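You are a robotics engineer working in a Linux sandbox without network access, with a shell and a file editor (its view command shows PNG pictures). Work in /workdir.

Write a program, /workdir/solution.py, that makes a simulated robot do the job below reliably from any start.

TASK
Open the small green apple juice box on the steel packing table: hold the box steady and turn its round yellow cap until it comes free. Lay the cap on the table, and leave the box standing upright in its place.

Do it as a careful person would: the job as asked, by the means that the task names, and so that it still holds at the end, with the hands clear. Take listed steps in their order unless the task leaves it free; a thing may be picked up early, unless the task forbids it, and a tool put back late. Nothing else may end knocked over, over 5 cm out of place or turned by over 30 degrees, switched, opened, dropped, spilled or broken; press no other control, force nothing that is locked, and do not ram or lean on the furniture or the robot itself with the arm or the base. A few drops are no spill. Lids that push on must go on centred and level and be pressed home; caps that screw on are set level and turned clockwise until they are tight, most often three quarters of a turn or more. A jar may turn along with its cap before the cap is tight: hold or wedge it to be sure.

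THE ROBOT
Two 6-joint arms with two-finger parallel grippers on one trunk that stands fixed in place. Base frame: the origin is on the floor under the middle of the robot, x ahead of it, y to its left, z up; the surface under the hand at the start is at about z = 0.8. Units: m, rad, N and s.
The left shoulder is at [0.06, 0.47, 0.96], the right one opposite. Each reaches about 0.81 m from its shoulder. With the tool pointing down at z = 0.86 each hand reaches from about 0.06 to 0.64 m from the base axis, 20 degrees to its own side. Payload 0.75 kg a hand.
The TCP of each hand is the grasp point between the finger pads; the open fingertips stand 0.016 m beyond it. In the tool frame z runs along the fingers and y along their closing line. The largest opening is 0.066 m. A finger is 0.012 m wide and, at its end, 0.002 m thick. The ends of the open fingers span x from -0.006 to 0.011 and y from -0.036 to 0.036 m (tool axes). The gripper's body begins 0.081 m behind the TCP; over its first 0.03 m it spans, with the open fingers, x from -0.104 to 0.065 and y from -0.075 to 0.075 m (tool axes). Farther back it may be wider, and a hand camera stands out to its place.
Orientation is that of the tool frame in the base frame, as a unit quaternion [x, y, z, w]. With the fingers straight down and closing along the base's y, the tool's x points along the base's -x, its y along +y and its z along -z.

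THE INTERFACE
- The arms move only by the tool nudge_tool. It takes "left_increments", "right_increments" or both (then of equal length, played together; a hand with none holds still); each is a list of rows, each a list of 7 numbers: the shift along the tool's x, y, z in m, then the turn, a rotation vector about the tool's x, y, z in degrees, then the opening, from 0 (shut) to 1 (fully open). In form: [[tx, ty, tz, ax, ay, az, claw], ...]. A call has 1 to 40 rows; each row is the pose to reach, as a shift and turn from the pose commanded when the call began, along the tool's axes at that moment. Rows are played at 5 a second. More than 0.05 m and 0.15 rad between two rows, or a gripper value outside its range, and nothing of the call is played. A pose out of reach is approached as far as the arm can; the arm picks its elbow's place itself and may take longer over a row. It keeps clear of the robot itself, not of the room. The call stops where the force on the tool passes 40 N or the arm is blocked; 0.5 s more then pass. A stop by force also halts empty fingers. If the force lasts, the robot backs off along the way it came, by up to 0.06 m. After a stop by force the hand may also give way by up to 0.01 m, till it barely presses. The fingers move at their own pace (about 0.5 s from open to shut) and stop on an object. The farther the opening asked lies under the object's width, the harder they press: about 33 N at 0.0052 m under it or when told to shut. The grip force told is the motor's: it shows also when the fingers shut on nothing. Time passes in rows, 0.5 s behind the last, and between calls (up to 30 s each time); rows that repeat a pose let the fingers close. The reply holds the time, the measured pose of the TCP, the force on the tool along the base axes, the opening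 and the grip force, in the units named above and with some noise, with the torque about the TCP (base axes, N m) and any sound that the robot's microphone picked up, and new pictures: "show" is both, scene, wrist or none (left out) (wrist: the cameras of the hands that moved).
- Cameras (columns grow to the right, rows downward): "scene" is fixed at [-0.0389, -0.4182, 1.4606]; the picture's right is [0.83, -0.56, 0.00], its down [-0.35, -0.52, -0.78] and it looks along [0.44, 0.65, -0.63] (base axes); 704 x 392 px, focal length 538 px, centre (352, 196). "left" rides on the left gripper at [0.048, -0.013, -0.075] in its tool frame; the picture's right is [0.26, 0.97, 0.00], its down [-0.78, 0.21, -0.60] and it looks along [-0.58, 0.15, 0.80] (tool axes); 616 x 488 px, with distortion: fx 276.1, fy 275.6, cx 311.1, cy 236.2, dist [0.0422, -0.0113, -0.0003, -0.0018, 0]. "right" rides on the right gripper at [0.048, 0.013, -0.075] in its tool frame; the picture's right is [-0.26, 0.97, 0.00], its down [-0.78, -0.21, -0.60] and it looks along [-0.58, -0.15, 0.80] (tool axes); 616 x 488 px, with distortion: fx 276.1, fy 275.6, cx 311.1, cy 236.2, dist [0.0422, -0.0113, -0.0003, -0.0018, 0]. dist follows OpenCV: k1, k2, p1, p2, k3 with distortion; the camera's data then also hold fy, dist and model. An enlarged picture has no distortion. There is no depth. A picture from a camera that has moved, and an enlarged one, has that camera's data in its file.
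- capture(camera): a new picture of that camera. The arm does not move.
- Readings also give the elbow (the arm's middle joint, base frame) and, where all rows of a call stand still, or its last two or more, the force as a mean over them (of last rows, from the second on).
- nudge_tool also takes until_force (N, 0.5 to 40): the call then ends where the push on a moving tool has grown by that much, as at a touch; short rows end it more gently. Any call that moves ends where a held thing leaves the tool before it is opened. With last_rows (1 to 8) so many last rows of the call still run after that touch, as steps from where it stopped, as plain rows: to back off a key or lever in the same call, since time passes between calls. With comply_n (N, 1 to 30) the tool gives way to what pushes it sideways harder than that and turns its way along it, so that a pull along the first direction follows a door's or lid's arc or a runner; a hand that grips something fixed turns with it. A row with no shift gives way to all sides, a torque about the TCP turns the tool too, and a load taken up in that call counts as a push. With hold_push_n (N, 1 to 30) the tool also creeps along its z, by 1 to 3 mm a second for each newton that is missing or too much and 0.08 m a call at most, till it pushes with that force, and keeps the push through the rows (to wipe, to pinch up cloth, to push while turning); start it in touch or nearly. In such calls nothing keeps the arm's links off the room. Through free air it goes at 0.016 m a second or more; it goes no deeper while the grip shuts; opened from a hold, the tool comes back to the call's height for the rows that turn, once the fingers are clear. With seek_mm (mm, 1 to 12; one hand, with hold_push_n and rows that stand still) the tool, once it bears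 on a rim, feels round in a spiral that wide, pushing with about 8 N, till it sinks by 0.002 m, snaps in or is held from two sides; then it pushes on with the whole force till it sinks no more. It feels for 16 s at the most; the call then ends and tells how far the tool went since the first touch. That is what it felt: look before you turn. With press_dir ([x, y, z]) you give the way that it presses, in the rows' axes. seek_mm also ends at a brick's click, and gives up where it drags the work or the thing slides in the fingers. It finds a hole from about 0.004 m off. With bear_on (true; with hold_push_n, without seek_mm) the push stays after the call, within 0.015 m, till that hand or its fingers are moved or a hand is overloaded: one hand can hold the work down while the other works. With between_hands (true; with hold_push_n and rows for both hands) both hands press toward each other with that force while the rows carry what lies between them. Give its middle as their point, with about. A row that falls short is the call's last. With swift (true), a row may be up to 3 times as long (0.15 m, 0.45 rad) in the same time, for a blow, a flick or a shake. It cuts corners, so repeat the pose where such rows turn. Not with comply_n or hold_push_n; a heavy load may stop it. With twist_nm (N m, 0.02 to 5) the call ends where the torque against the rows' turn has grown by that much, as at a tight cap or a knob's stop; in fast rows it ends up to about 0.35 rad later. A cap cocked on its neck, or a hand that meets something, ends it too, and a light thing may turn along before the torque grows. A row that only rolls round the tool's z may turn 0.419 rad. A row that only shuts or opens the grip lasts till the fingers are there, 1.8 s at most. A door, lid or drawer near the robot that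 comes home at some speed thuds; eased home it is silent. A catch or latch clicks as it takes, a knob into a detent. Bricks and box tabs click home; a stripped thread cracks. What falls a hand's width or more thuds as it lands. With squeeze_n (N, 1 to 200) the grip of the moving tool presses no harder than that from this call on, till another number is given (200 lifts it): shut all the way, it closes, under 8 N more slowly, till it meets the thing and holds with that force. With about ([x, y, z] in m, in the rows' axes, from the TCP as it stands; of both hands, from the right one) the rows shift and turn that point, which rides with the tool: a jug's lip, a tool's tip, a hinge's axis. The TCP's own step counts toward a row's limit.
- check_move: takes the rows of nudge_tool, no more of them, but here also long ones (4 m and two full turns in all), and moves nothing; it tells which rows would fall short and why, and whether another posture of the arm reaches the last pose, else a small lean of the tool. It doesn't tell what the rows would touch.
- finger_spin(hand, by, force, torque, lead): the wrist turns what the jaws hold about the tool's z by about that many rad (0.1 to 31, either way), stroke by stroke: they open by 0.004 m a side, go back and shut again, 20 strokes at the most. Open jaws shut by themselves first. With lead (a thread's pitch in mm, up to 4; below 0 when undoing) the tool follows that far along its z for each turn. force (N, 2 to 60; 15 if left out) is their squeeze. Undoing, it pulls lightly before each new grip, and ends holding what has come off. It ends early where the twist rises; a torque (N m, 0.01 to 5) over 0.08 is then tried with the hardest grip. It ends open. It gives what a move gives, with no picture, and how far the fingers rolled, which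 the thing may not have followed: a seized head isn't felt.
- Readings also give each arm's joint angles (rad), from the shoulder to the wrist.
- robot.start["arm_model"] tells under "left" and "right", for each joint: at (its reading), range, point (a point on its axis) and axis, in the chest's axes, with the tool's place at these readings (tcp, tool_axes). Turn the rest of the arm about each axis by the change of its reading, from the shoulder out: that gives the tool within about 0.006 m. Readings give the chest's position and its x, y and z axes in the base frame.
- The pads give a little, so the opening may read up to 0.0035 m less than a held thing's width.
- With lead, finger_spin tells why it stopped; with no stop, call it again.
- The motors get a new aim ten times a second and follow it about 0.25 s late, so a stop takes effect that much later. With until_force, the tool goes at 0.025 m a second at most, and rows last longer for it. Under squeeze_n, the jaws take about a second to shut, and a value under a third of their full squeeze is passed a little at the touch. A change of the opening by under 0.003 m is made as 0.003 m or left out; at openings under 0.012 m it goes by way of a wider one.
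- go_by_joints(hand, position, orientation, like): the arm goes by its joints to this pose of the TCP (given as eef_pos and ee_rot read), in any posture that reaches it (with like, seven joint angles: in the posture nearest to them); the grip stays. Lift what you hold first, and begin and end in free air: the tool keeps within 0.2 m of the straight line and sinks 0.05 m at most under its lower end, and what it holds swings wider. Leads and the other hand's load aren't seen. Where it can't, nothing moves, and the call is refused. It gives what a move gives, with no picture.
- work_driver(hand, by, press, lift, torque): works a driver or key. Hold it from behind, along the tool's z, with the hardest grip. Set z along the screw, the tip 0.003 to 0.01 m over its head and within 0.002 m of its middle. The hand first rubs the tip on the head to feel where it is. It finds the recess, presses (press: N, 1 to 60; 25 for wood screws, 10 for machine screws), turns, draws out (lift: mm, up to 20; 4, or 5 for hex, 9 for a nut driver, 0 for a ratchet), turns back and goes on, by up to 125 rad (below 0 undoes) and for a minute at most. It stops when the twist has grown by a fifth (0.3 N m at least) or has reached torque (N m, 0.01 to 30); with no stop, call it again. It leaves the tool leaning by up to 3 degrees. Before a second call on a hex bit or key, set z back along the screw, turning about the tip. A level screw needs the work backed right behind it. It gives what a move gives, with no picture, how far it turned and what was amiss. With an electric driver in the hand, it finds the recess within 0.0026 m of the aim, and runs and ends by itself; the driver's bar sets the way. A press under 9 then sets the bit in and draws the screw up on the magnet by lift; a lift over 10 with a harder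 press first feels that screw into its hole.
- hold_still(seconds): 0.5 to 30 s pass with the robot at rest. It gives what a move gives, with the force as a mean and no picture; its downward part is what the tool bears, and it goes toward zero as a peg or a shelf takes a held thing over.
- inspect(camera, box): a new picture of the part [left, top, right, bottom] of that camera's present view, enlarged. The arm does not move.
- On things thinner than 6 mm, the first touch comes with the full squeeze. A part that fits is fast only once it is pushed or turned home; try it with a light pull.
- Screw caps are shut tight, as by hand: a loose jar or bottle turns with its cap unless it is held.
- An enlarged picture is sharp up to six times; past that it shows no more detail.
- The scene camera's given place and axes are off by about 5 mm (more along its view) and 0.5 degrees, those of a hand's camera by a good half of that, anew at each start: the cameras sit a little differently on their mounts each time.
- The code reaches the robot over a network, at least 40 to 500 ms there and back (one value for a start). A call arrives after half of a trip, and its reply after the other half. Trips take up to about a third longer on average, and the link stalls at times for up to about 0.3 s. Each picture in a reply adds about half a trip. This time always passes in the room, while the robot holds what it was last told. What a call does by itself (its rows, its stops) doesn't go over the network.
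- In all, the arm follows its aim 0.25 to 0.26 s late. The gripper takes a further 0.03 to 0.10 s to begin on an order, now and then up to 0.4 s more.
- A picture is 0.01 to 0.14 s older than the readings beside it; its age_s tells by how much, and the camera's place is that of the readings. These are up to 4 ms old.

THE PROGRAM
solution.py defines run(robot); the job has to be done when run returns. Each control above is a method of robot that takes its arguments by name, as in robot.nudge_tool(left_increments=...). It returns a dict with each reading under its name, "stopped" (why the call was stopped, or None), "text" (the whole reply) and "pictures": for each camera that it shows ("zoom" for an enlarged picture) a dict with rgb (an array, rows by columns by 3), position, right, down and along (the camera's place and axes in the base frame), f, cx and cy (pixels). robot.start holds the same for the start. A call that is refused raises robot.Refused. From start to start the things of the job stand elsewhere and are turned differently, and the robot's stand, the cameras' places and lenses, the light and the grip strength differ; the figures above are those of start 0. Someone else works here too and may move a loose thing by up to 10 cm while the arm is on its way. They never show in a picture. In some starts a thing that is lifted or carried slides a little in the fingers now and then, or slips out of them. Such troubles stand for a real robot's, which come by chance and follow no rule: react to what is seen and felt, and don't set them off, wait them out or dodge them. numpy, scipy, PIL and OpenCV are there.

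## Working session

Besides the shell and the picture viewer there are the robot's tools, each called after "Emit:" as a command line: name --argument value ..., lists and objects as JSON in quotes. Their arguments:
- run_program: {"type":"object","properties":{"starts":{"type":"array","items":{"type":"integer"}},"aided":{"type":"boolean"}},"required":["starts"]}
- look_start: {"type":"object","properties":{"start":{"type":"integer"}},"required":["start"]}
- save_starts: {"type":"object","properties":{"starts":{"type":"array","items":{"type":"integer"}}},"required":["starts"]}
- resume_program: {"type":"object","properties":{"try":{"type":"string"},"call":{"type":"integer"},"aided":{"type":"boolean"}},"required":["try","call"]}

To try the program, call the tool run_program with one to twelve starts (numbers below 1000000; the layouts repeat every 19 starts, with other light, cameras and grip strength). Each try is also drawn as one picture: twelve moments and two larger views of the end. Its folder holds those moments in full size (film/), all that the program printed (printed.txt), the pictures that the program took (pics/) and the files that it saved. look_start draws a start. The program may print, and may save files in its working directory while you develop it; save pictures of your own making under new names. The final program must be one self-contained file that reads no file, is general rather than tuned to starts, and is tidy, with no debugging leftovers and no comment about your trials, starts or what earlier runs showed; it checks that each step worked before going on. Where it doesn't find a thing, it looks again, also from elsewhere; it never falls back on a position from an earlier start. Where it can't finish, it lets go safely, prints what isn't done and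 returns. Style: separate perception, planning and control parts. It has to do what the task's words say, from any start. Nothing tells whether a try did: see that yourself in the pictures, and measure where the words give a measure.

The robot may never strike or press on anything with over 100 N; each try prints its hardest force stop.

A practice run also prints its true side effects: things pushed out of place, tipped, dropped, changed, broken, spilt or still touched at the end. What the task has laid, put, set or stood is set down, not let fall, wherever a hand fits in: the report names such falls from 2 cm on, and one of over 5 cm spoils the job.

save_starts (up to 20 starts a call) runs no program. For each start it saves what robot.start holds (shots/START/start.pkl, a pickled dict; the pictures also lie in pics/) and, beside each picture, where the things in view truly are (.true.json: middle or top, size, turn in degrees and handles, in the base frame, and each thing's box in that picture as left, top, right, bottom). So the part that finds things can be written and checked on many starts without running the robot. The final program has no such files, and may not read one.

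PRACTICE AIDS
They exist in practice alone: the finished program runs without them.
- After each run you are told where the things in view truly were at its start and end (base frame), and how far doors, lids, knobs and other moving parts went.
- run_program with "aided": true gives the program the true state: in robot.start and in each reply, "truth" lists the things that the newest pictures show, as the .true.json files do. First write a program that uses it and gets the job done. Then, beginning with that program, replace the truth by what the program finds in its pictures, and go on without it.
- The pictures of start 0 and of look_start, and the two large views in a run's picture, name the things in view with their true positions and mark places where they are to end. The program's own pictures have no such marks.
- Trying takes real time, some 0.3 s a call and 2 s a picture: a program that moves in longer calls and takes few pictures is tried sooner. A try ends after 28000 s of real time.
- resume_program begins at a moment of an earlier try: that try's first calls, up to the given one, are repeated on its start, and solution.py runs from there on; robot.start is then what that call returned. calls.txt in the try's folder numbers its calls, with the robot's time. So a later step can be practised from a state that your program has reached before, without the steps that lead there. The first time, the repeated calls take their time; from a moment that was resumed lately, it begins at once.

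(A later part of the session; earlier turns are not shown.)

```bash
cd /workdir && cat dev/f_job.py
```

```text
# ----------------------------------------------------------------------------------------------
# The job
# ----------------------------------------------------------------------------------------------


class Job:
    """Looks at how things stand and does what is still missing, checking each step before the next."""

    BOX_SQUEEZE, CAP_SQUEEZE = 20, 35
    ROUND_CAP = 0.046
    ROUNDS, MOST_STROKES = 7, 6
    SURVEY_SHIFTS = (0.0, 0.0, 0.0), (-0.09, 0.13, 0.0), (0.04, 0.22, 0.0), (0.0, -0.03, -0.06)
    OPENING = "opening the box and laying its cap on the table"
    LAYING = "laying the cap on the table"
    LEAVING = "leaving the box upright in its place"

    def __init__(self, robot):
        self.link = Link(robot)
        self.arms = {side: Arm(self.link, side) for side in SIDES}
        self.eyes = Eyes(robot, self.arms)
        self.plan = self.holder = self.turner = None
        self.box = self.box_from_above = self.box_place = self.cap_place = None
        self.held_at, self.way_back = None, []
        self.turned = self.spare_reach = 0.0
        self.missing = self.OPENING

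    def do(self):
        for _ in range(self.ROUNDS):
            capped = self.find_box()
            if capped:
                self.missing = self.OPENING
                self.open_box()
            elif self.cap_place is None or self.find_cap(self.cap_place, 0.06) is None:
                self.missing = self.LAYING
                self.lay_fallen_cap()
            else:
                self.missing = self.LEAVING
                self.check_box_place()
                return
            self.withdraw()
        raise Unfinished("repeated attempts failed")

    # Looking

    def look_around(self, look):
        """Try each camera; where none shows the thing, move both hands and try again."""
        found = None
        for shift in self.SURVEY_SHIFTS:
            for arm in self.arms.values():
                post = arm.rest.shifted(np.multiply(shift, [1, np.sign(arm.kinematics.shoulder[1]), 1]))
                if not arm.is_at(post, 0.03):
                    arm.travel(post)
            found = next((seen for seen in map(look, ("scene", *SIDES)) if seen is not None), None)
            if found is not None:
                break
        self.withdraw()
        return found

    def find_box(self):
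        """Find where the box stands, and tell whether its cap is on."""
        models = (CAPPED_BOX, OPEN_BOX) if self.turned else (CAPPED_BOX,)
        seen = self.look_around(lambda name: self.eyes.search(name, models))
        if seen is None:
            raise Unfinished("the box is not seen standing on the table")
        self.box = upright(np.r_[seen.pose.at(BOX_MIDDLE)[:2], TABLE_Z], seen.pose.yaw)
        if not self.turned:
            self.box_place = self.box
        return seen.capped or not self.turned

    def find_cap(self, near, radius):
        return self.look_around(lambda name: self.eyes.find_cap(name, near, radius))

    def check_box_place(self):
        off = self.box_place.sees(self.box)
        print("box off", off.position * 1e3, np.degrees(wrapped(off.yaw, np.pi)))  # DBG
        if np.linalg.norm(off.position) > 0.05 or abs(wrapped(off.yaw, np.pi)) > np.radians(30):
            raise Unfinished("the box has shifted or turned too far")

    # Holding the box

    def open_box(self):
        self.swing_in()
        if self.close_in() and self.grip_box():
            places = cap_places(self.box, self.turner.kinematics, self.eyes.view(self.turner.side))
            if self.unscrew():
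                self.missing = self.LAYING
                self.lay_cap(self.turner, places)
            else:
                self.spare_reach = min(self.spare_reach + 0.02, 0.04)

    def swing_in(self):
        kinematics = {side: arm.kinematics for side, arm in self.arms.items()}
        for plan in hold_plans(self.box, kinematics, self.spare_reach):
            holder, look = self.arms[plan.holder], hold_pose(self.box, plan.heading, LOOK_BACK)
            high = Pose(np.r_[look.position[:2], TABLE_Z + SWING_HEIGHT], look.axes)
            print(plan)  # DBG
            if holder.swing_to(high, holder.kinematics.from_the_side(look)):
                self.plan, self.holder, self.turner = plan, holder, self.arms[plan.turner]
                return
            holder.go_home()
        raise Unfinished("the hands cannot get at the box")

    def close_in(self):
        """Bring the open fingers round the box, looking again on the way; False if it isn't where it was."""
        holder, heading, box = self.holder, self.plan.heading, self.box
        again = self.eyes.search("scene")
        if again is not None and np.linalg.norm(again.pose.position - box.position) > 0.03:
            return False
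        for back, slack in ((LOOK_BACK, 0.05), (0.09, 0.015), (0.05, 0.008)):
            self.way_back.append(hold_pose(box, heading, back))
            if not holder.reach(self.way_back[-1], 0.007):
                return False
            seen = self.eyes.track(holder.side, box, slack)
            if seen is None or np.linalg.norm(seen.pose.at(BOX_MIDDLE) - box.at(BOX_MIDDLE)) > 0.01 + slack:
                return False
            box = seen.pose
        ok = holder.reach(hold_pose(box, heading), 0.0025, step=0.015)  # DBG
        print("box in hand", holder.pose.local(box.at(HOLD_HEIGHT * UP)) * 1e3)  # DBG
        return ok  # DBG
        return holder.reach(hold_pose(box, heading), 0.0025, step=0.015)

    def grip_box(self):
        holder, shift = self.holder, self.plan.shift
        across = 2 * BOX_HALF[np.argmax(abs(self.box.axes.T @ holder.pose.axes[:, 1])[:2])]
        holder.relax()
        if abs(holder.grip(self.BOX_SQUEEZE) - across) > 0.008:
            return False
        self.held_at = holder.pose
        if shift.any() and not holder.reach(self.held_at.shifted(shift), 0.004, step=0.01):
            return False
        self.box = self.box.shifted(shift)
        return holder.relax(-0.018 * UP)

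    def keep_box_down(self):
        holder = self.holder
        for _ in range(3):
            if holder.height > self.held_at.position[2] + 0.0015 and holder.aim.position[2] > holder.height - 0.03:
                holder.command(holder.aim.shifted(-0.005 * UP))

    def let_go_of_box(self):
        holder = self.holder
        if self.held_at is not None:
            if self.plan.shift.any():
                holder.reach(self.held_at, 0.004, step=0.01)
            self.keep_box_down()
            holder.relax(-0.006 * UP)
        holder.open()
        self.held_at = None
        while self.way_back:
            holder.reach(self.way_back.pop(), step=0.015)

    # Unscrewing

    @staticmethod
    def holds_cap(arm):
        return abs(arm.width - 2 * CAP_RADIUS + 0.001) < 0.0035

    @property
    def thread_is_undone(self):
        return self.turned > 1.1 * THREAD_TURN

    def unscrew(self):
        """Turn the cap stroke by stroke until it lifts off; False if it isn't in the hand in the end."""
        turner = self.turner
        heading = stroke_start(self.box, self.plan, turner.kinematics)
        if not self.hover(heading):
            return False
        for stroke in range(self.MOST_STROKES):
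            lift = THREAD_LIFT * min(self.turned / THREAD_TURN, 1.0)
            if not self.sight_cap(heading, lift):
                return False
            if self.grip_cap(heading, lift):
                if stroke > 0 or not self.thread_is_undone:
                    self.turned += turner.roll(STROKE)
                if self.thread_is_undone and self.pull_cap():
                    return self.holds_cap(turner)
            turner.relax()
            turner.open(self.ROUND_CAP)
            self.keep_box_down()
        return False

    def hover(self, heading):
        turner = self.turner
        turner.open(self.ROUND_CAP)
        for look in turner.kinematics.outward(self.box.position) + np.array([0.0, 0.6, -0.6]):
            turner.travel(cap_pose(self.box, look, OVER_BOX + 0.06).shifted(-0.08 * level(look)))
            seen = self.eyes.track(turner.side, self.box, 0.04)
            if seen is not None and turner.travel(cap_pose(seen.pose, heading, OVER_BOX + 0.005), 0.008):
                seen = self.eyes.study_top(turner.side, seen.pose, CAPPED_BOX)
                if seen is not None:
                    self.box_from_above = seen.pose
                    return True
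        return False

    def sight_cap(self, heading, lift):
        """Put the open fingers round the cap for a new stroke, and see exactly where it is."""
        turner, box = self.turner, self.box_from_above
        for above in (0.004, 0.025):
            turner.reach(cap_pose(box, heading, CAP_MIDDLE + lift + above), 0.006)
            seen = self.eyes.study_top(turner.side, box, BoxModel(cap_lift=lift))
            if seen is not None and seen.capped:
                self.box_from_above = box.shifted(seen.pose.at(CAP_MIDDLE * UP) - box.at(CAP_MIDDLE * UP))
                return True
        return False

    def grip_cap(self, heading, lift):
        if not self.turner.reach(cap_pose(self.box_from_above, heading, CAP_MIDDLE + lift), 0.0015):
            return False
        self.turner.grip(self.CAP_SQUEEZE)
        print("cap in hand", self.turner.pose.local(self.box_from_above.at((CAP_MIDDLE + lift) * UP)) * 1e3)  # DBG
        return self.holds_cap(self.turner)

    def pull_cap(self):
        """Lift the cap gently; if the box tries to come along, put it down again and tell False."""
        turner, holder, box = self.turner, self.holder, self.box_from_above
        before, held = turner.pose, holder.height
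        for rise in (0.010, 0.020, 0.032):
            turner.reach(before.shifted(rise * UP), step=0.006)
            print("pull", (turner.height - before.position[2]) * 1e3, (holder.height - held) * 1e3)  # DBG
            if not self.holds_cap(turner):
                return True
            if holder.height - held > 0.003 or turner.height < before.position[2] + rise - 0.012:
                break
        else:
            seen = self.eyes.study_top(turner.side, box, OPEN_BOX, [turner.pose.at(HELD_CAP_HULL)])
            if not self.holds_cap(turner) or seen is not None and seen.pose.position[2] < box.position[2] + 0.012:
                return True
        turner.reach(before, 0.002, step=0.006)
        return False

    # Laying the cap

    def obstacles(self, arm):
        other = next(other for other in self.arms.values() if other is not arm)
        return (self.box, BOX_SPHERES), (other.pose, HAND_SPHERES)

    def lay_cap(self, arm, places):
        """Set the cap down at the first place where it meets the table itself, unless it slips out on the way."""
        for place in places:
            heading = free_heading(place, self.obstacles(arm), 0.03, arm.kinematics)
            on_table = heading is not None and self.carry_down(arm, place, heading)
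            if not self.holds_cap(arm):
                return
            if on_table:
                self.cap_place = np.r_[arm.pose.at(CAP_IN_HAND)[:2], TABLE_Z]
                print("laid at", arm.pose.at(CAP_IN_HAND) * 1e3)  # DBG
                arm.open(self.ROUND_CAP)
                self.missing = self.LEAVING
                return
        raise Unfinished("no free place was found for the cap")

    def carry_down(self, arm, place, heading):
        high, low = (cap_pose(upright(place), heading, height) for height in (OVER_BOX, 0.028))
        if not (arm.rise_to(high.position[2]) and arm.travel(high) and self.holds_cap(arm)):
            return False
        if not (arm.reach(low, 0.008) and self.holds_cap(arm) and arm.touch_down()):
            return False
        return arm.pose.at(CAP_IN_HAND)[2] < TABLE_Z + 0.017

    def lay_fallen_cap(self):
        """Take up a cap that has slipped out, and set it down properly."""
        self.cap_place = None
        place = self.find_cap(self.box.position, np.inf)
        if place is None:
            raise Unfinished("the cap is off the box, but is not seen lying on the table")
        for arm in sorted(self.arms.values(), key=lambda arm: arm.kinematics.distance(place)):
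            heading = free_heading(place, self.obstacles(arm), 0.005, arm.kinematics)
            if heading is not None:
                places = cap_places(self.box, arm.kinematics, self.eyes.view(arm.side))
                if self.pick_up(arm, place, heading):
                    self.lay_cap(arm, places)
                return
        raise Unfinished("the cap slipped out, and lies where no hand fits in to take it up again")

    def pick_up(self, arm, place, heading):
        for height, radius in ((OVER_BOX, 0.05), (0.08, 0.025), (0.04, 0.015)):
            if not arm.travel(cap_pose(upright(place), heading, height), 0.008):
                return False
            place = self.eyes.find_cap(arm.side, place, radius)
            if place is None:
                return False
        arm.open(self.ROUND_CAP)
        if not arm.reach(cap_pose(upright(place), heading, 0.016), 0.002) or not arm.touch_down():
            return False
        arm.grip(self.CAP_SQUEEZE)
        return self.holds_cap(arm)

    # Letting go

    def withdraw(self):
        """Let go of everything without letting it fall, and take both hands home."""
        holder = self.holder if self.way_back else None
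        for arm in self.arms.values():
            if arm is not holder:
                if self.holds_cap(arm):
                    arm.touch_down()
                if arm.opening < 0.5:
                    arm.open(self.ROUND_CAP)
                arm.go_home()
                if arm.opening < 1:
                    arm.open()
        if holder is not None:
            self.let_go_of_box()
        if not all([arm.go_home() for arm in self.arms.values()]):
            raise Unfinished("a hand cannot get back")


def run(robot):
    job = Job(robot)
    try:
        job.do()
        print("Done: the box stands open in its place and its cap lies on the table.")
    except (Unfinished, robot.Refused, np.linalg.LinAlgError, cv2.error) as reason:
        with suppress(Unfinished, robot.Refused):
            job.withdraw()
        print(f"Not done: {job.missing} ({reason}).")
```

```bash
cd /workdir && tail -60 runs/019_start3080/debug.txt; cat runs/019_start3080/printed.txt
```

```text
   #28 t28.3 nudge l n1  p[448.8  72.7 933.7] F[-4.2  4.  -7.9] M[-0.23, -0.39, 0.01] w46.1 g0 q6 -2.03 
   #29 t29.2 nudge l n1  p[451.2  73.5 928.8] F[ 21.1 -21.7   3.8] M[0.21, 0.36, 0.01] w46.1 g0 q6 -2.05 
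   #30 t30.0 nudge l n1  p[451.   75.  936.6] F[-5.7  4.2 -7.8] M[-0.34, -0.19, -0.03] w46.1 g0 q6 -2.04 
   #31 t30.9 nudge l n1  p[450.7  72.9 928.7] F[ 20.7 -21.3   3.4] M[0.35, 0.25, -0.03] w46.1 g0 q6 -2.04 
   #32 t32.3 nudge l n3 {'squeeze_n': 35} p[450.6  73.6 927.6] F[ 18.6 -18.3   1.2] M[0.23, 0.26, 0.0] w25.9 g33 q6 -2.04 
cap in hand [1.  0.9 9.3]
   #33 t33.1 nudge l n1  p[450.7  73.4 927.5] F[ 19.1 -18.9   7.9] M[0.39, 0.55, -0.06] w25.9 g32 q6 -2.04 
   #34 t37.2 nudge l n17  p[453.1  74.7 928.8] F[-15.5  16.5  -6.5] M[-0.36, -0.71, 0.02] w25.9 g33 q6 0.04 
   #35 t38.0 nudge l n1  p[453.2  74.8 928.9] F[-24.2  21.5  -9.1] M[-0.42, -0.64, 0.07] w25.9 g33 q6 0.04 
   #36 t39.2 nudge l n2  p[454.9  75.2 930.1] F[-10.9  10.9  -6.9] M[-0.23, -0.08, 0.0] w45.8 g0 q6 0.04 
   #37 t43.3 nudge l n17  p[451.   72.1 941.1] F[-12.2  12.4  -7.9] M[-0.26, -0.39, 0.01] w45.8 g0 q6 -2.04 
top left #39: mid [453.2  69.9 882.8] yaw -10.9 lean [-2.2  5.4] match 1.00 moved [ 0.2  0.6 -0.3] deg [-0.5 -0.8 -0. ]
   #40 t44.9 nudge l n1  p[450.8  75.2 929.1] F[ 15.  -14.2   3.7] M[0.19, 0.34, 0.02] w45.8 g0 q6 -2.05 
   #41 t45.7 nudge l n1  p[449.3  73.3 934.3] F[-10.2  10.8  -7.8] M[-0.23, -0.39, 0.01] w45.8 g0 q6 -2.04 
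   #42 t46.5 nudge l n1  p[451.6  74.6 932.1] F[ 7.7 -9.   0.5] M[0.05, 0.13, 0.05] w45.8 g0 q6 -2.05 
   #43 t48.0 nudge l n3 {'squeeze_n': 35} p[452.5  75.2 932.3] F[ 16.4 -18.6   4.9] M[0.46, 0.27, 0.02] w26.2 g32 q6 -2.05 
cap in hand [-1.3  0.4 12.9]
   #44 t49.0 nudge l n1  p[452.5  75.2 932.3] F[ 20.4 -19.    8.6] M[0.56, 0.33, -0.02] w26.2 g32 q6 -2.05 
   #45 t53.0 nudge l n17  p[452.9  75.4 934. ] F[ 13.4 -12.7   3.9] M[0.5, -0.11, 0.01] w26.2 g33 q6 0.04 
   #46 t53.8 nudge l n1  p[452.9  75.5 934.1] F[ 15.7 -15.4   4.2] M[0.36, -0.15, 0.02] w26.2 g33 q6 0.04 
   #47 t55.1 nudge l n2  p[452.8  75.6 934.2] F[ 2.3 -1.3 -3. ] M[-0.06, -0.18, 0.0] w46.3 g0 q6 0.04 
   #48 t59.1 nudge l n17  p[448.9  73.1 942.6] F[ 7.  -7.5  2.2] M[0.34, 0.22, 0.02] w46.3 g0 q6 -2.04 
top left #50: mid [454.   69.4 882.8] yaw -10.9 lean [-2.4  4.4] match 1.00 moved [ 1.3 -0.8  0.1] deg [ 0.5 -1.   0.1]
   #51 t60.6 nudge l n1  p[451.3  73.3 933.3] F[ 13.8 -13.3   5.2] M[0.28, 0.36, -0.03] w46.3 g0 q6 -2.05 
   #52 t62.1 nudge l n3 {'squeeze_n': 35} p[452.   74.6 931.1] F[ 19.7 -18.4   7.7] M[0.47, 0.32, -0.02] w26.2 g33 q6 -2.05 
cap in hand [-0.4  1.3 10.4]
   #53 t62.9 nudge l n1  p[451.9  74.7 931.1] F[ 20.  -19.5   8.8] M[0.59, 0.43, 0.01] w25.9 g33 q6 -2.05 
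   #54 t67.0 nudge l n17  p[452.9  74.7 933.4] F[ 2.4 -3.1  1.9] M[0.19, 0.24, -0.03] w25.9 g33 q6 0.04 
   #55 t68.2 nudge l n3  p[452.1  75.4 942.4] F[-13.2  13.8  -8.7] M[-0.39, -0.25, -0.02] w25.9 g33 q6 0.05 
pull 9.000000000000007 0.0
   #56 t69.3 nudge l n2  p[452.6  74.5 952.4] F[-13.4  13.5  -8.5] M[-0.22, -0.36, 0.07] w25.9 g33 q6 0.04 
pull 19.000000000000018 0.0
   #57 t70.5 nudge l n3  p[451.4  74.3 965.9] F[-14.4  12.9  -9. ] M[-0.28, -0.4, -0.01] w25.9 g33 q6 0.05 
pull 32.49999999999997 0.0
top left #59: mid [456.4  69.6 884. ] yaw -11.3 lean [-1.6  3.8] match 1.00 moved [3.1 0.5 1.2] deg [ 1.1 -0.2 -0.3]
   #60 t73.4 nudge l n8  p[354. 224. 973.] F[ 12.6 -11.7   3. ] M[0.21, 0.42, 0.01] w25.9 g33 q6 -0.00 
   #61 t75.2 nudge l n6  p[352.4 228.3 843.1] F[ 2.4 -3.   6.3] M[0.3, 0.28, -0.03] w25.9 g33 q6 -0.01 
   #62 t76.1 nudge l n1  p[352.7 228.2 838.9] F[ 2.7 -3.1  7. ] M[0.34, 0.3, -0.06] w25.9 g33 q6 -0.01 
   #63 t76.9 nudge l n1  p[352.5 228.2 835.4] F[ 2.4 -2.7  6. ] M[0.35, 0.34, -0.08] w25.9 g33 q6 -0.01 
   #64 t77.7 nudge l n1  p[352.6 228.3 831.4] F[ 1.1 -1.   5.8] M[0.32, 0.34, -0.08] w25.9 g33 q6 -0.01 
   #65 t78.6 nudge l n1  p[353.5 227.7 827.8] F[ 3.5 -2.8  5.4] M[0.31, 0.3, -0.08] w25.9 g32 q6 -0.01 
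   #66 t79.4 nudge l n1  p[352.8 228.  824. ] F[ 3.2 -3.2  6.2] M[0.32, 0.3, -0.07] w25.9 g33 q6 -0.01 
   #67 t80.2 nudge l n1  p[352.9 228.  819.5] F[ 3.4 -2.8  5.8] M[0.31, 0.28, -0.06] w25.9 g33 q6 -0.01 
   #68 t81.1 nudge l n1  p[353. 228. 816.] F[ 3.  -2.5 11.6] M[0.37, 0.34, -0.03] w25.9 g33 q6 -0.01 
   #69 t81.9 nudge l n1  p[353.2 227.7 815.8] F[ 3.3 -2.7 18. ] M[0.39, 0.42, 0.03] w25.9 g33 q6 -0.00 
   #70 t82.8 nudge l n1  p[353.3 228.  816.2] F[-4.8  3.6 -3.4] M[-0.23, -0.41, -0.04] w25.9 g33 q6 -0.01 
laid at [352.6 228.6 802.7]
   #71 t84.0 nudge l n2  p[353.4 228.4 816.4] F[ 1.1 -0.1 -1.5] M[0.01, 0.04, 0.02] w46.1 g0 q6 -0.00 
   #72 t86.0 nudge l n7  p[352.5 229.  965.3] F[ -1.7  -0.3 -10. ] M[-0.15, -0.34, 0.02] w46.1 g0 q6 -0.02 
   #73 t88.1 nudge l n7  p[ 294.9  198.4 1108.2] F[-0.1  1.1 -9.1] M[-0.22, -0.32, -0.02] w46.1 g0 q6 0.86 
   #74 t89.5 nudge l n2  p[ 294.   198.  1110.1] F[ 2.2 -1.2 -6.1] M[-0.36, -0.26, 0.0] w66.0 g0 q6 0.87 
   #75 t90.4 nudge r n1  p[445.2  87.2 864.2] F[-12.6 -13.8   8.6] M[-0.46, 0.02, -0.15] w46.3 g19 q6 0.59 
   #76 t92.5 nudge r n2  p[445.5  87.3 864.2] F[-2.6 -3.2  1.8] M[0.04, 0.03, 0.03] w66.0 g0 q6 0.59 
   #77 t93.9 nudge r n4  p[433.9  36.9 868.3] F[11.9 11.5 -9.8] M[0.28, -0.01, 0.07] w66.0 g0 q6 0.67 
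   #78 t95.2 nudge r n3  p[429.1   0.8 892.2] F[12.5 10.3 -8.9] M[0.36, 0.03, 0.18] w66.0 g0 q6 0.73 
   #79 t97.0 nudge r n6  p[418.5 -64.2 936.2] F[12.   9.9 -6.6] M[-0.24, -0.03, -0.38] w66.0 g0 q6 0.78 
   #80 t98.2 nudge r n3  p[421.1 -64.4 988.6] F[-1.8 -1.7 -8.3] M[0.27, 0.12, 0.27] w66.0 g0 q6 1.00 
refused it found no way there; nothing moved
   #81 t102.0 go_by r n0  p[ 289.1  -39.4 1045.8] F[-11.  -23.1 -11.8] M[0.31, -0.29, 0.01] w66.0 g0 q6 1.08 
Not done: leaving the box upright in its place (a hand cannot get back).
Not done: leaving the box upright in its place (a hand cannot get back).
```

```bash
cd /workdir && cat dev/a_head.py dev/d_plan.py dev/c_eyes.py
```

```text
"""Open the green apple juice box.

One hand holds the box by its sides while the other unscrews the cap from above and lays it on the
table. The arms' readings are only roughly true, so each hand steers by what its own camera sees.
"""

from contextlib import suppress
from dataclasses import dataclass, replace

import cv2
import numpy as np
from scipy.ndimage import map_coordinates
from scipy.spatial.transform import Rotation

SIDES = ("left", "right")
UP = np.array([0.0, 0.0, 1.0])
TABLE_Z = 0.80

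FULL_OPENING = 0.066
FINGERTIP = 0.016

BOX_HALF = np.array([0.024, 0.019])
BOX_HEIGHT = 0.1053
CAP_RADIUS = 0.0136
CAP_BOTTOM = 0.110
CAP_TOP = 0.121
CAP_MIDDLE = (CAP_BOTTOM + CAP_TOP) / 2


class Unfinished(Exception):
    """A step could not be done."""


def unit(vector):
    return vector / np.linalg.norm(vector)


def turn(rotation_vector):
    return Rotation.from_rotvec(rotation_vector).as_matrix()


def turn_of(matrix):
    return Rotation.from_matrix(matrix).as_rotvec()


def wrapped(angle, period=2 * np.pi):
    return (angle + period / 2) % period - period / 2


def bearing(vector):
    return np.arctan2(vector[1], vector[0])


def level(angle):
    """The horizontal unit vector with this bearing."""
    return np.array([np.cos(angle), np.sin(angle), 0.0])


@dataclass(frozen=True)
class Pose:
    """A position, and axes as the columns of a matrix, in the base frame."""

    position: np.ndarray
    axes: np.ndarray

    @property
    def yaw(self):
        return bearing(self.axes[:, 0])

    def at(self, local):
        return self.position + np.asarray(local) @ self.axes.T

    def local(self, point):
        return (np.asarray(point) - self.position) @ self.axes

    def shifted(self, shift):
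        return Pose(self.position + shift, self.axes)

    def moved(self, twist, pivot=(0.0, 0.0, 0.0)):
        """Shifted by twist[:3] and turned by twist[3:] about a point given in its own axes."""
        axes = turn(twist[3:]) @ self.axes
        return Pose(self.at(pivot) + twist[:3] - axes @ pivot, axes)

    def twist_to(self, other):
        return np.r_[other.position - self.position, turn_of(other.axes @ self.axes.T)]

    def carries(self, inner):
        """The base-frame pose of something given in this pose's axes."""
        return Pose(self.at(inner.position), self.axes @ inner.axes)

    def sees(self, other):
        """Another pose, expressed in this pose's axes."""
        return Pose(self.local(other.position), self.axes.T @ other.axes)


def upright(position, yaw=0.0):
    return Pose(np.asarray(position, float), turn(yaw * UP))


# ----------------------------------------------------------------------------------------------
# Planning
# ----------------------------------------------------------------------------------------------

HOLD_HEIGHT = 0.070
HOLD_SHORT = 0.005
HOLD_TILT = np.radians(6)
LOOK_BACK = 0.15
SWING_HEIGHT = 0.19
NEAR_STRIP = np.array([0.31, 0.35, 0.39])  # Distances ahead at which the hands work with ease.

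CAP_IN_HAND = np.array([0.001, 0.0, FINGERTIP - 0.0025])
HELD_CAP_HULL = np.vstack([ring(CAP_RADIUS + 0.003, z) for z in (0.004, 0.024)])
OVER_BOX = CAP_MIDDLE + 0.035
STROKE = np.radians(120)
THREAD_TURN = np.radians(270)
THREAD_LIFT = 0.003

HAND_SPHERES = np.array(
    [
        [0.003, 0.02, -0.01, 0.02],
        [0.003, -0.02, -0.01, 0.02],
        [0.003, 0.03, -0.055, 0.03],
        [0.003, -0.03, -0.055, 0.03],
        [0.0, 0.05, -0.1, 0.028],
        [0.0, -0.05, -0.1, 0.028],
        [0.048, 0.0, -0.08, 0.025],
        [-0.08, 0.0, -0.115, 0.04],
        [0.0, 0.0, -0.14, 0.05],
        [0.0, 0.0, -0.21, 0.05],
    ]
)
BOX_SPHERES = np.array([[0.0, 0.0, z, 0.03] for z in (0.02, 0.05, 0.08, 0.095)])


class Kinematics:
    """One arm's chain of joints."""

    def __init__(self, start, side):
        model = start["arm_model"][side]
        chest = Pose(np.array(start["chest position"]), np.array(start["chest axes"]).T)
        self.angles, self.limits = np.array(model["at"]), np.array(model["range"])
        self.points, self.axes = chest.at(model["point"]), np.array(model["axis"]) @ chest.axes.T
        self.tool = chest.carries(Pose(np.array(model["tcp"]), turn(turn_of(np.array(model["tool_axes"]).T))))
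        self.shoulder = self.points[1]

    def forward(self, angles):
        """The tool's pose, and its twist for a turn of each joint."""
        link, points, axes = Pose(np.zeros(3), np.eye(3)), [], []
        for point, axis, angle in zip(self.points, self.axes, angles - self.angles):
            points.append(link.at(point))
            axes.append(link.axes @ axis)
            swing = cv2.Rodrigues(axis * angle)[0]
            link = link.carries(Pose(point - swing @ point, swing))
        tool = link.carries(self.tool)
        return tool, np.vstack([np.cross(axes, tool.position - points).T, np.transpose(axes)])

    def inverse(self, pose, seed):
        """The joint angles near the seed that reach a pose, or None."""
        angles, weights = np.array(seed, float), np.array([1, 1, 1, 0.2, 0.2, 0.2])
        for _ in range(60):
            tool, jacobian = self.forward(angles)
            error, jacobian = tool.twist_to(pose) * weights, jacobian * weights[:, None]
            if np.linalg.norm(error) < 2e-4:
                return angles
            change = jacobian.T @ np.linalg.solve(jacobian @ jacobian.T + 1e-4 * np.eye(6), error)
            angles = np.clip(angles + change / max(1.0, np.abs(change).max() / 0.4), *self.limits.T)
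        return None

    def from_the_side(self, pose):
        return self.inverse(pose, [self.angles[0], 0.5, 0, 2, 0, -0.7, 0])

    def from_above(self, pose):
        return self.inverse(pose, np.r_[self.angles[:6], 0.0])

    def outward(self, point):
        return bearing(point - self.shoulder)

    def distance(self, point):
        return np.hypot(*(point - self.shoulder)[:2])


def pointing(heading, tilt):
    """Tool axes with the fingers along a bearing, tilted down, and closing level."""
    along = np.cos(tilt) * level(heading) - np.sin(tilt) * UP
    under = -np.sin(tilt) * level(heading) - np.cos(tilt) * UP
    return np.column_stack([under, np.cross(along, under), along])


def square_to(box, heading):
    """The heading nearest to the given one that is square to a face, in the box's axes."""
    return np.round((heading - box.yaw) / (np.pi / 2)) * np.pi / 2


def hold_pose(box, heading, back=0.0):
    """The holding hand on the box, or drawn back from there: higher, and tilted to keep the box in view."""
    square = square_to(box, heading)
    position = (HOLD_HEIGHT + 0.05 * back + 2.5 * back**2) * UP - (HOLD_SHORT + back) * level(square)
    return box.carries(Pose(position, pointing(square, HOLD_TILT + 1.5 * back)))


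def cap_pose(ground, heading, height):
    """A hand that points down, placed for a cap whose middle is this high over a pose's origin."""
    axes = pointing(heading - ground.yaw, np.pi / 2)
    return ground.carries(Pose(height * UP - axes @ CAP_IN_HAND, axes))


def clearance(pose, spheres, other_pose, other_spheres):
    gaps = np.linalg.norm(pose.at(spheres[:, :3])[:, None] - other_pose.at(other_spheres[:, :3]), axis=2)
    return (gaps - spheres[:, 3:] - other_spheres[:, 3]).min()


@dataclass(frozen=True)
class Plan:
    """Who holds and who turns, the holder's heading, and its shift of a box that the turner cannot reach."""

    holder: str
    turner: str
    heading: float
    shift: np.ndarray


def shift_into_reach(box, kinematics, spare):
    """The shortest shift toward an arm that lets its hand hover over the cap with reach to spare, or None."""
    outward = kinematics.outward(box.position)
    for length in np.arange(0, 0.13, 0.025):
        farthest = box.shifted((spare - length) * level(outward))
        if kinematics.from_above(cap_pose(farthest, outward, OVER_BOX)) is not None:
            return -length * level(outward)
    return None


def hold_plans(box, kinematics, spare):
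    """Feasible plans, the best first: the nearer arm turns, the other comes from the near side, its wrist straight."""
    ranked = []
    for holder, turner in (SIDES, SIDES[::-1]):
        shift = shift_into_reach(box, kinematics[turner], spare)
        if shift is None:
            continue
        for heading in wrapped(box.yaw + np.arange(4) * np.pi / 2):
            aside = abs(wrapped(heading - 0.9 * kinematics[holder].outward(box.position)))
            look = hold_pose(box, heading, LOOK_BACK)
            poses = look, hold_pose(box, heading), hold_pose(box.shifted(shift), heading)
            if aside < 1.3 and all(kinematics[holder].from_the_side(pose) is not None for pose in poses):
                overreach = max(0.0, look.position[0] - NEAR_STRIP[-1])
                cost = aside + 8 * kinematics[turner].distance(box.position) + 4 * overreach
                ranked.append((cost + 20 * np.linalg.norm(shift), Plan(holder, turner, heading, shift)))
    return [plan for _, plan in sorted(ranked, key=lambda item: item[0])]


def stroke_start(box, plan, kinematics):
    """The turning hand's heading as a stroke begins; half way through, its camera faces the holder."""
    outward = kinematics.outward(box.position)
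    room = kinematics.limits[6, 1] - 0.25 - STROKE / 2
    return outward + np.clip(wrapped(plan.heading + np.pi - outward), -room, room) - STROKE / 2


def free_heading(place, obstacles, margin, kinematics):
    """A heading for a hand at a cap on the table that clears the (pose, spheres) obstacles, or None."""
    for aside in sorted(np.radians(np.arange(-165, 166, 15)), key=abs):
        heading = kinematics.outward(place) + aside
        low, high = (cap_pose(upright(place), heading, height) for height in (0.005, OVER_BOX))
        if all(clearance(low, HAND_SPHERES, *obstacle) > margin for obstacle in obstacles):
            if all(kinematics.from_above(pose) is not None for pose in (low, high)):
                return heading
    return None


def cap_places(box, kinematics, view):
    """Places for the cap on an arm's side of the box; first those that look bare and are close by."""
    side, ranked = np.sign(kinematics.shoulder[1]), []
    for x in NEAR_STRIP:
        for aside in (0.14, 0.17, 0.21, 0.25):
            place = np.array([x, box.position[1] + side * aside, TABLE_Z])
            ranked.append((clutter(view, place) + 4 * aside + 4 * abs(x - NEAR_STRIP.mean()), place))
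    return [place for _, place in sorted(ranked, key=lambda item: item[0])]
class Eyes:
    """Takes pictures and finds things in them. A hand's camera gives places as that hand reads them."""

    ON_TABLE = np.array([1, 1, 1e-4, 1e-3, 1e-3, 1])
    NEAR_TABLE = np.array([1, 1, 0.01, 0.03, 0.03, 1])
    PURE, PALE = 0.7, 0.35  # Pure yellow leaves out the cap's reflection in the steel; pale takes in glare.

    def __init__(self, robot, arms):
        self.robot, self.arms = robot, arms
        self.mounts = {}
        for side, arm in arms.items():
            camera = Camera.of(robot.start["pictures"][side])
            self.mounts[side] = mount_error(replace(camera, pose=arm.pose.sees(camera.pose)), arm.width)
            print("mount", side, self.mounts[side] * 1e3)  # DBG

    def _camera(self, name, picture):
        camera = Camera.of(picture)
        if name == "scene":
            return camera
        tool, width = self.arms[name].pose, self.arms[name].width
        fingers = tuple(tool.at(solid) for solid in finger_solids(width))
        return replace(camera, pose=camera.pose.shifted(tool.axes @ self.mounts[name]), blockers=fingers)

    def view(self, name):
        return self._camera(name, self.robot.capture(camera=name)["pictures"][name])

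    def close_view(self, name, view, point, radius):
        """An enlarged picture round a point, or the plain view where that would gain nothing."""
        middle = view.project(point)
        half = radius * view.focal[0] / max(view.pose.local(point)[2], 1e-3)
        low, high = np.maximum(middle - half, 0), np.minimum(middle + half, view.size)
        if np.min(high - low) < 12 or half > view.size[1] / 2:
            return view
        reply = self.robot.inspect(camera=name, box=[int(edge) for edge in (*low, *high)])
        return self._camera(name, reply["pictures"]["zoom"])

    def _fit_anew(self, camera, model, place, spread):
        box = upright(place)
        for margin in (0.6, 0.25):
            guesses = [upright(box.position, yaw) for yaw in np.radians(np.arange(0, 180, 15))]
            guess = best_placement(camera, model, guesses, margin)
            middle = camera.at_height(camera.project(guess.at(BOX_MIDDLE)), TABLE_Z + BOX_MIDDLE[2])
            box = guess if middle is None else Pose(middle - BOX_MIDDLE, guess.axes)
        return fit_box(camera, model, box, box, spread)

    def search(self, name, models=(CAPPED_BOX,)):
        """Look for the box anywhere in a camera's view."""
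        view = self.view(name)
        spread = self.ON_TABLE if name == "scene" else self.NEAR_TABLE

        def best_of(camera, places):
            found = [self._fit_anew(camera, model, place, spread) for place in places for model in models]
            return max(found, key=lambda sighting: sighting.match, default=None)

        best = best_of(view, box_candidates(view))
        if best is not None:
            best = best_of(self.close_view(name, view, best.pose.at(BOX_MIDDLE), 0.11), [best.pose.position])
        if best is not None: report("search %s capped %s" % (name, best.capped), best, CAPPED_BOX if best.capped else OPEN_BOX)  # DBG
        return best if best is not None and best.good else None

    def track(self, name, expected, slack):
        """Look for the box within slack of where it is expected."""
        view = self.view(name)
        ray = unit(expected.at(BOX_MIDDLE) - view.pose.position)
        guesses = [expected.shifted(depth * slack * ray) for depth in (0, -0.5, 0.5, -1, 1)]
        guess = best_placement(view, CAPPED_BOX, guesses, 0.2 + slack / 0.07)
        sighting = fit_box(view, CAPPED_BOX, guess, expected, np.r_[[slack] * 3, 0.03, 0.03, 0.015])
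        report("track " + name, sighting, CAPPED_BOX, expected)  # DBG
        return sighting if sighting.good else None

    def study_top(self, name, expected, model, hidden=()):
        """Fit the box's top precisely, in an enlarged picture from above."""
        view = self.close_view(name, self.view(name), expected.at(BOX_HEIGHT * UP), 0.055)
        view = replace(view, blockers=(*view.blockers, *hidden))
        guess = best_placement(view, model, [expected], 0.4)
        sighting = fit_box(view, model, guess, expected, np.array([0.02, 0.02, 0.02, 0.04, 0.04, 0.2]))
        report("top " + name, sighting, model, expected)  # DBG
        return sighting if sighting.good else None

    def find_cap(self, name, near, radius):
        """Where the cap lies flat on the table within a radius of a place, or None."""
        view = self.view(name)
        patches = [cap.place for cap in loose_caps(view, self.PALE) if np.linalg.norm(cap.place - near) < radius]
        snap("cap " + name, view.rgb); print("patches", name, [p * 1e3 for p in patches], "near", near * 1e3)  # DBG
        for patch in sorted(patches, key=lambda patch: np.linalg.norm(patch - near))[:4]:
            close = self.close_view(name, view, patch, 0.045)
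            for cap in loose_caps(close, self.PURE) + loose_caps(close, self.PALE):
                snap("cap %.2f %.3f" % (cap.size, cap.misfit), close.rgb); print("cap", cap.place * 1e3, "size %.2f misfit %.3f" % (cap.size, cap.misfit))  # DBG
                if cap.good and np.linalg.norm(cap.place - patch) < 0.02:
                    return cap.place
        return None
```

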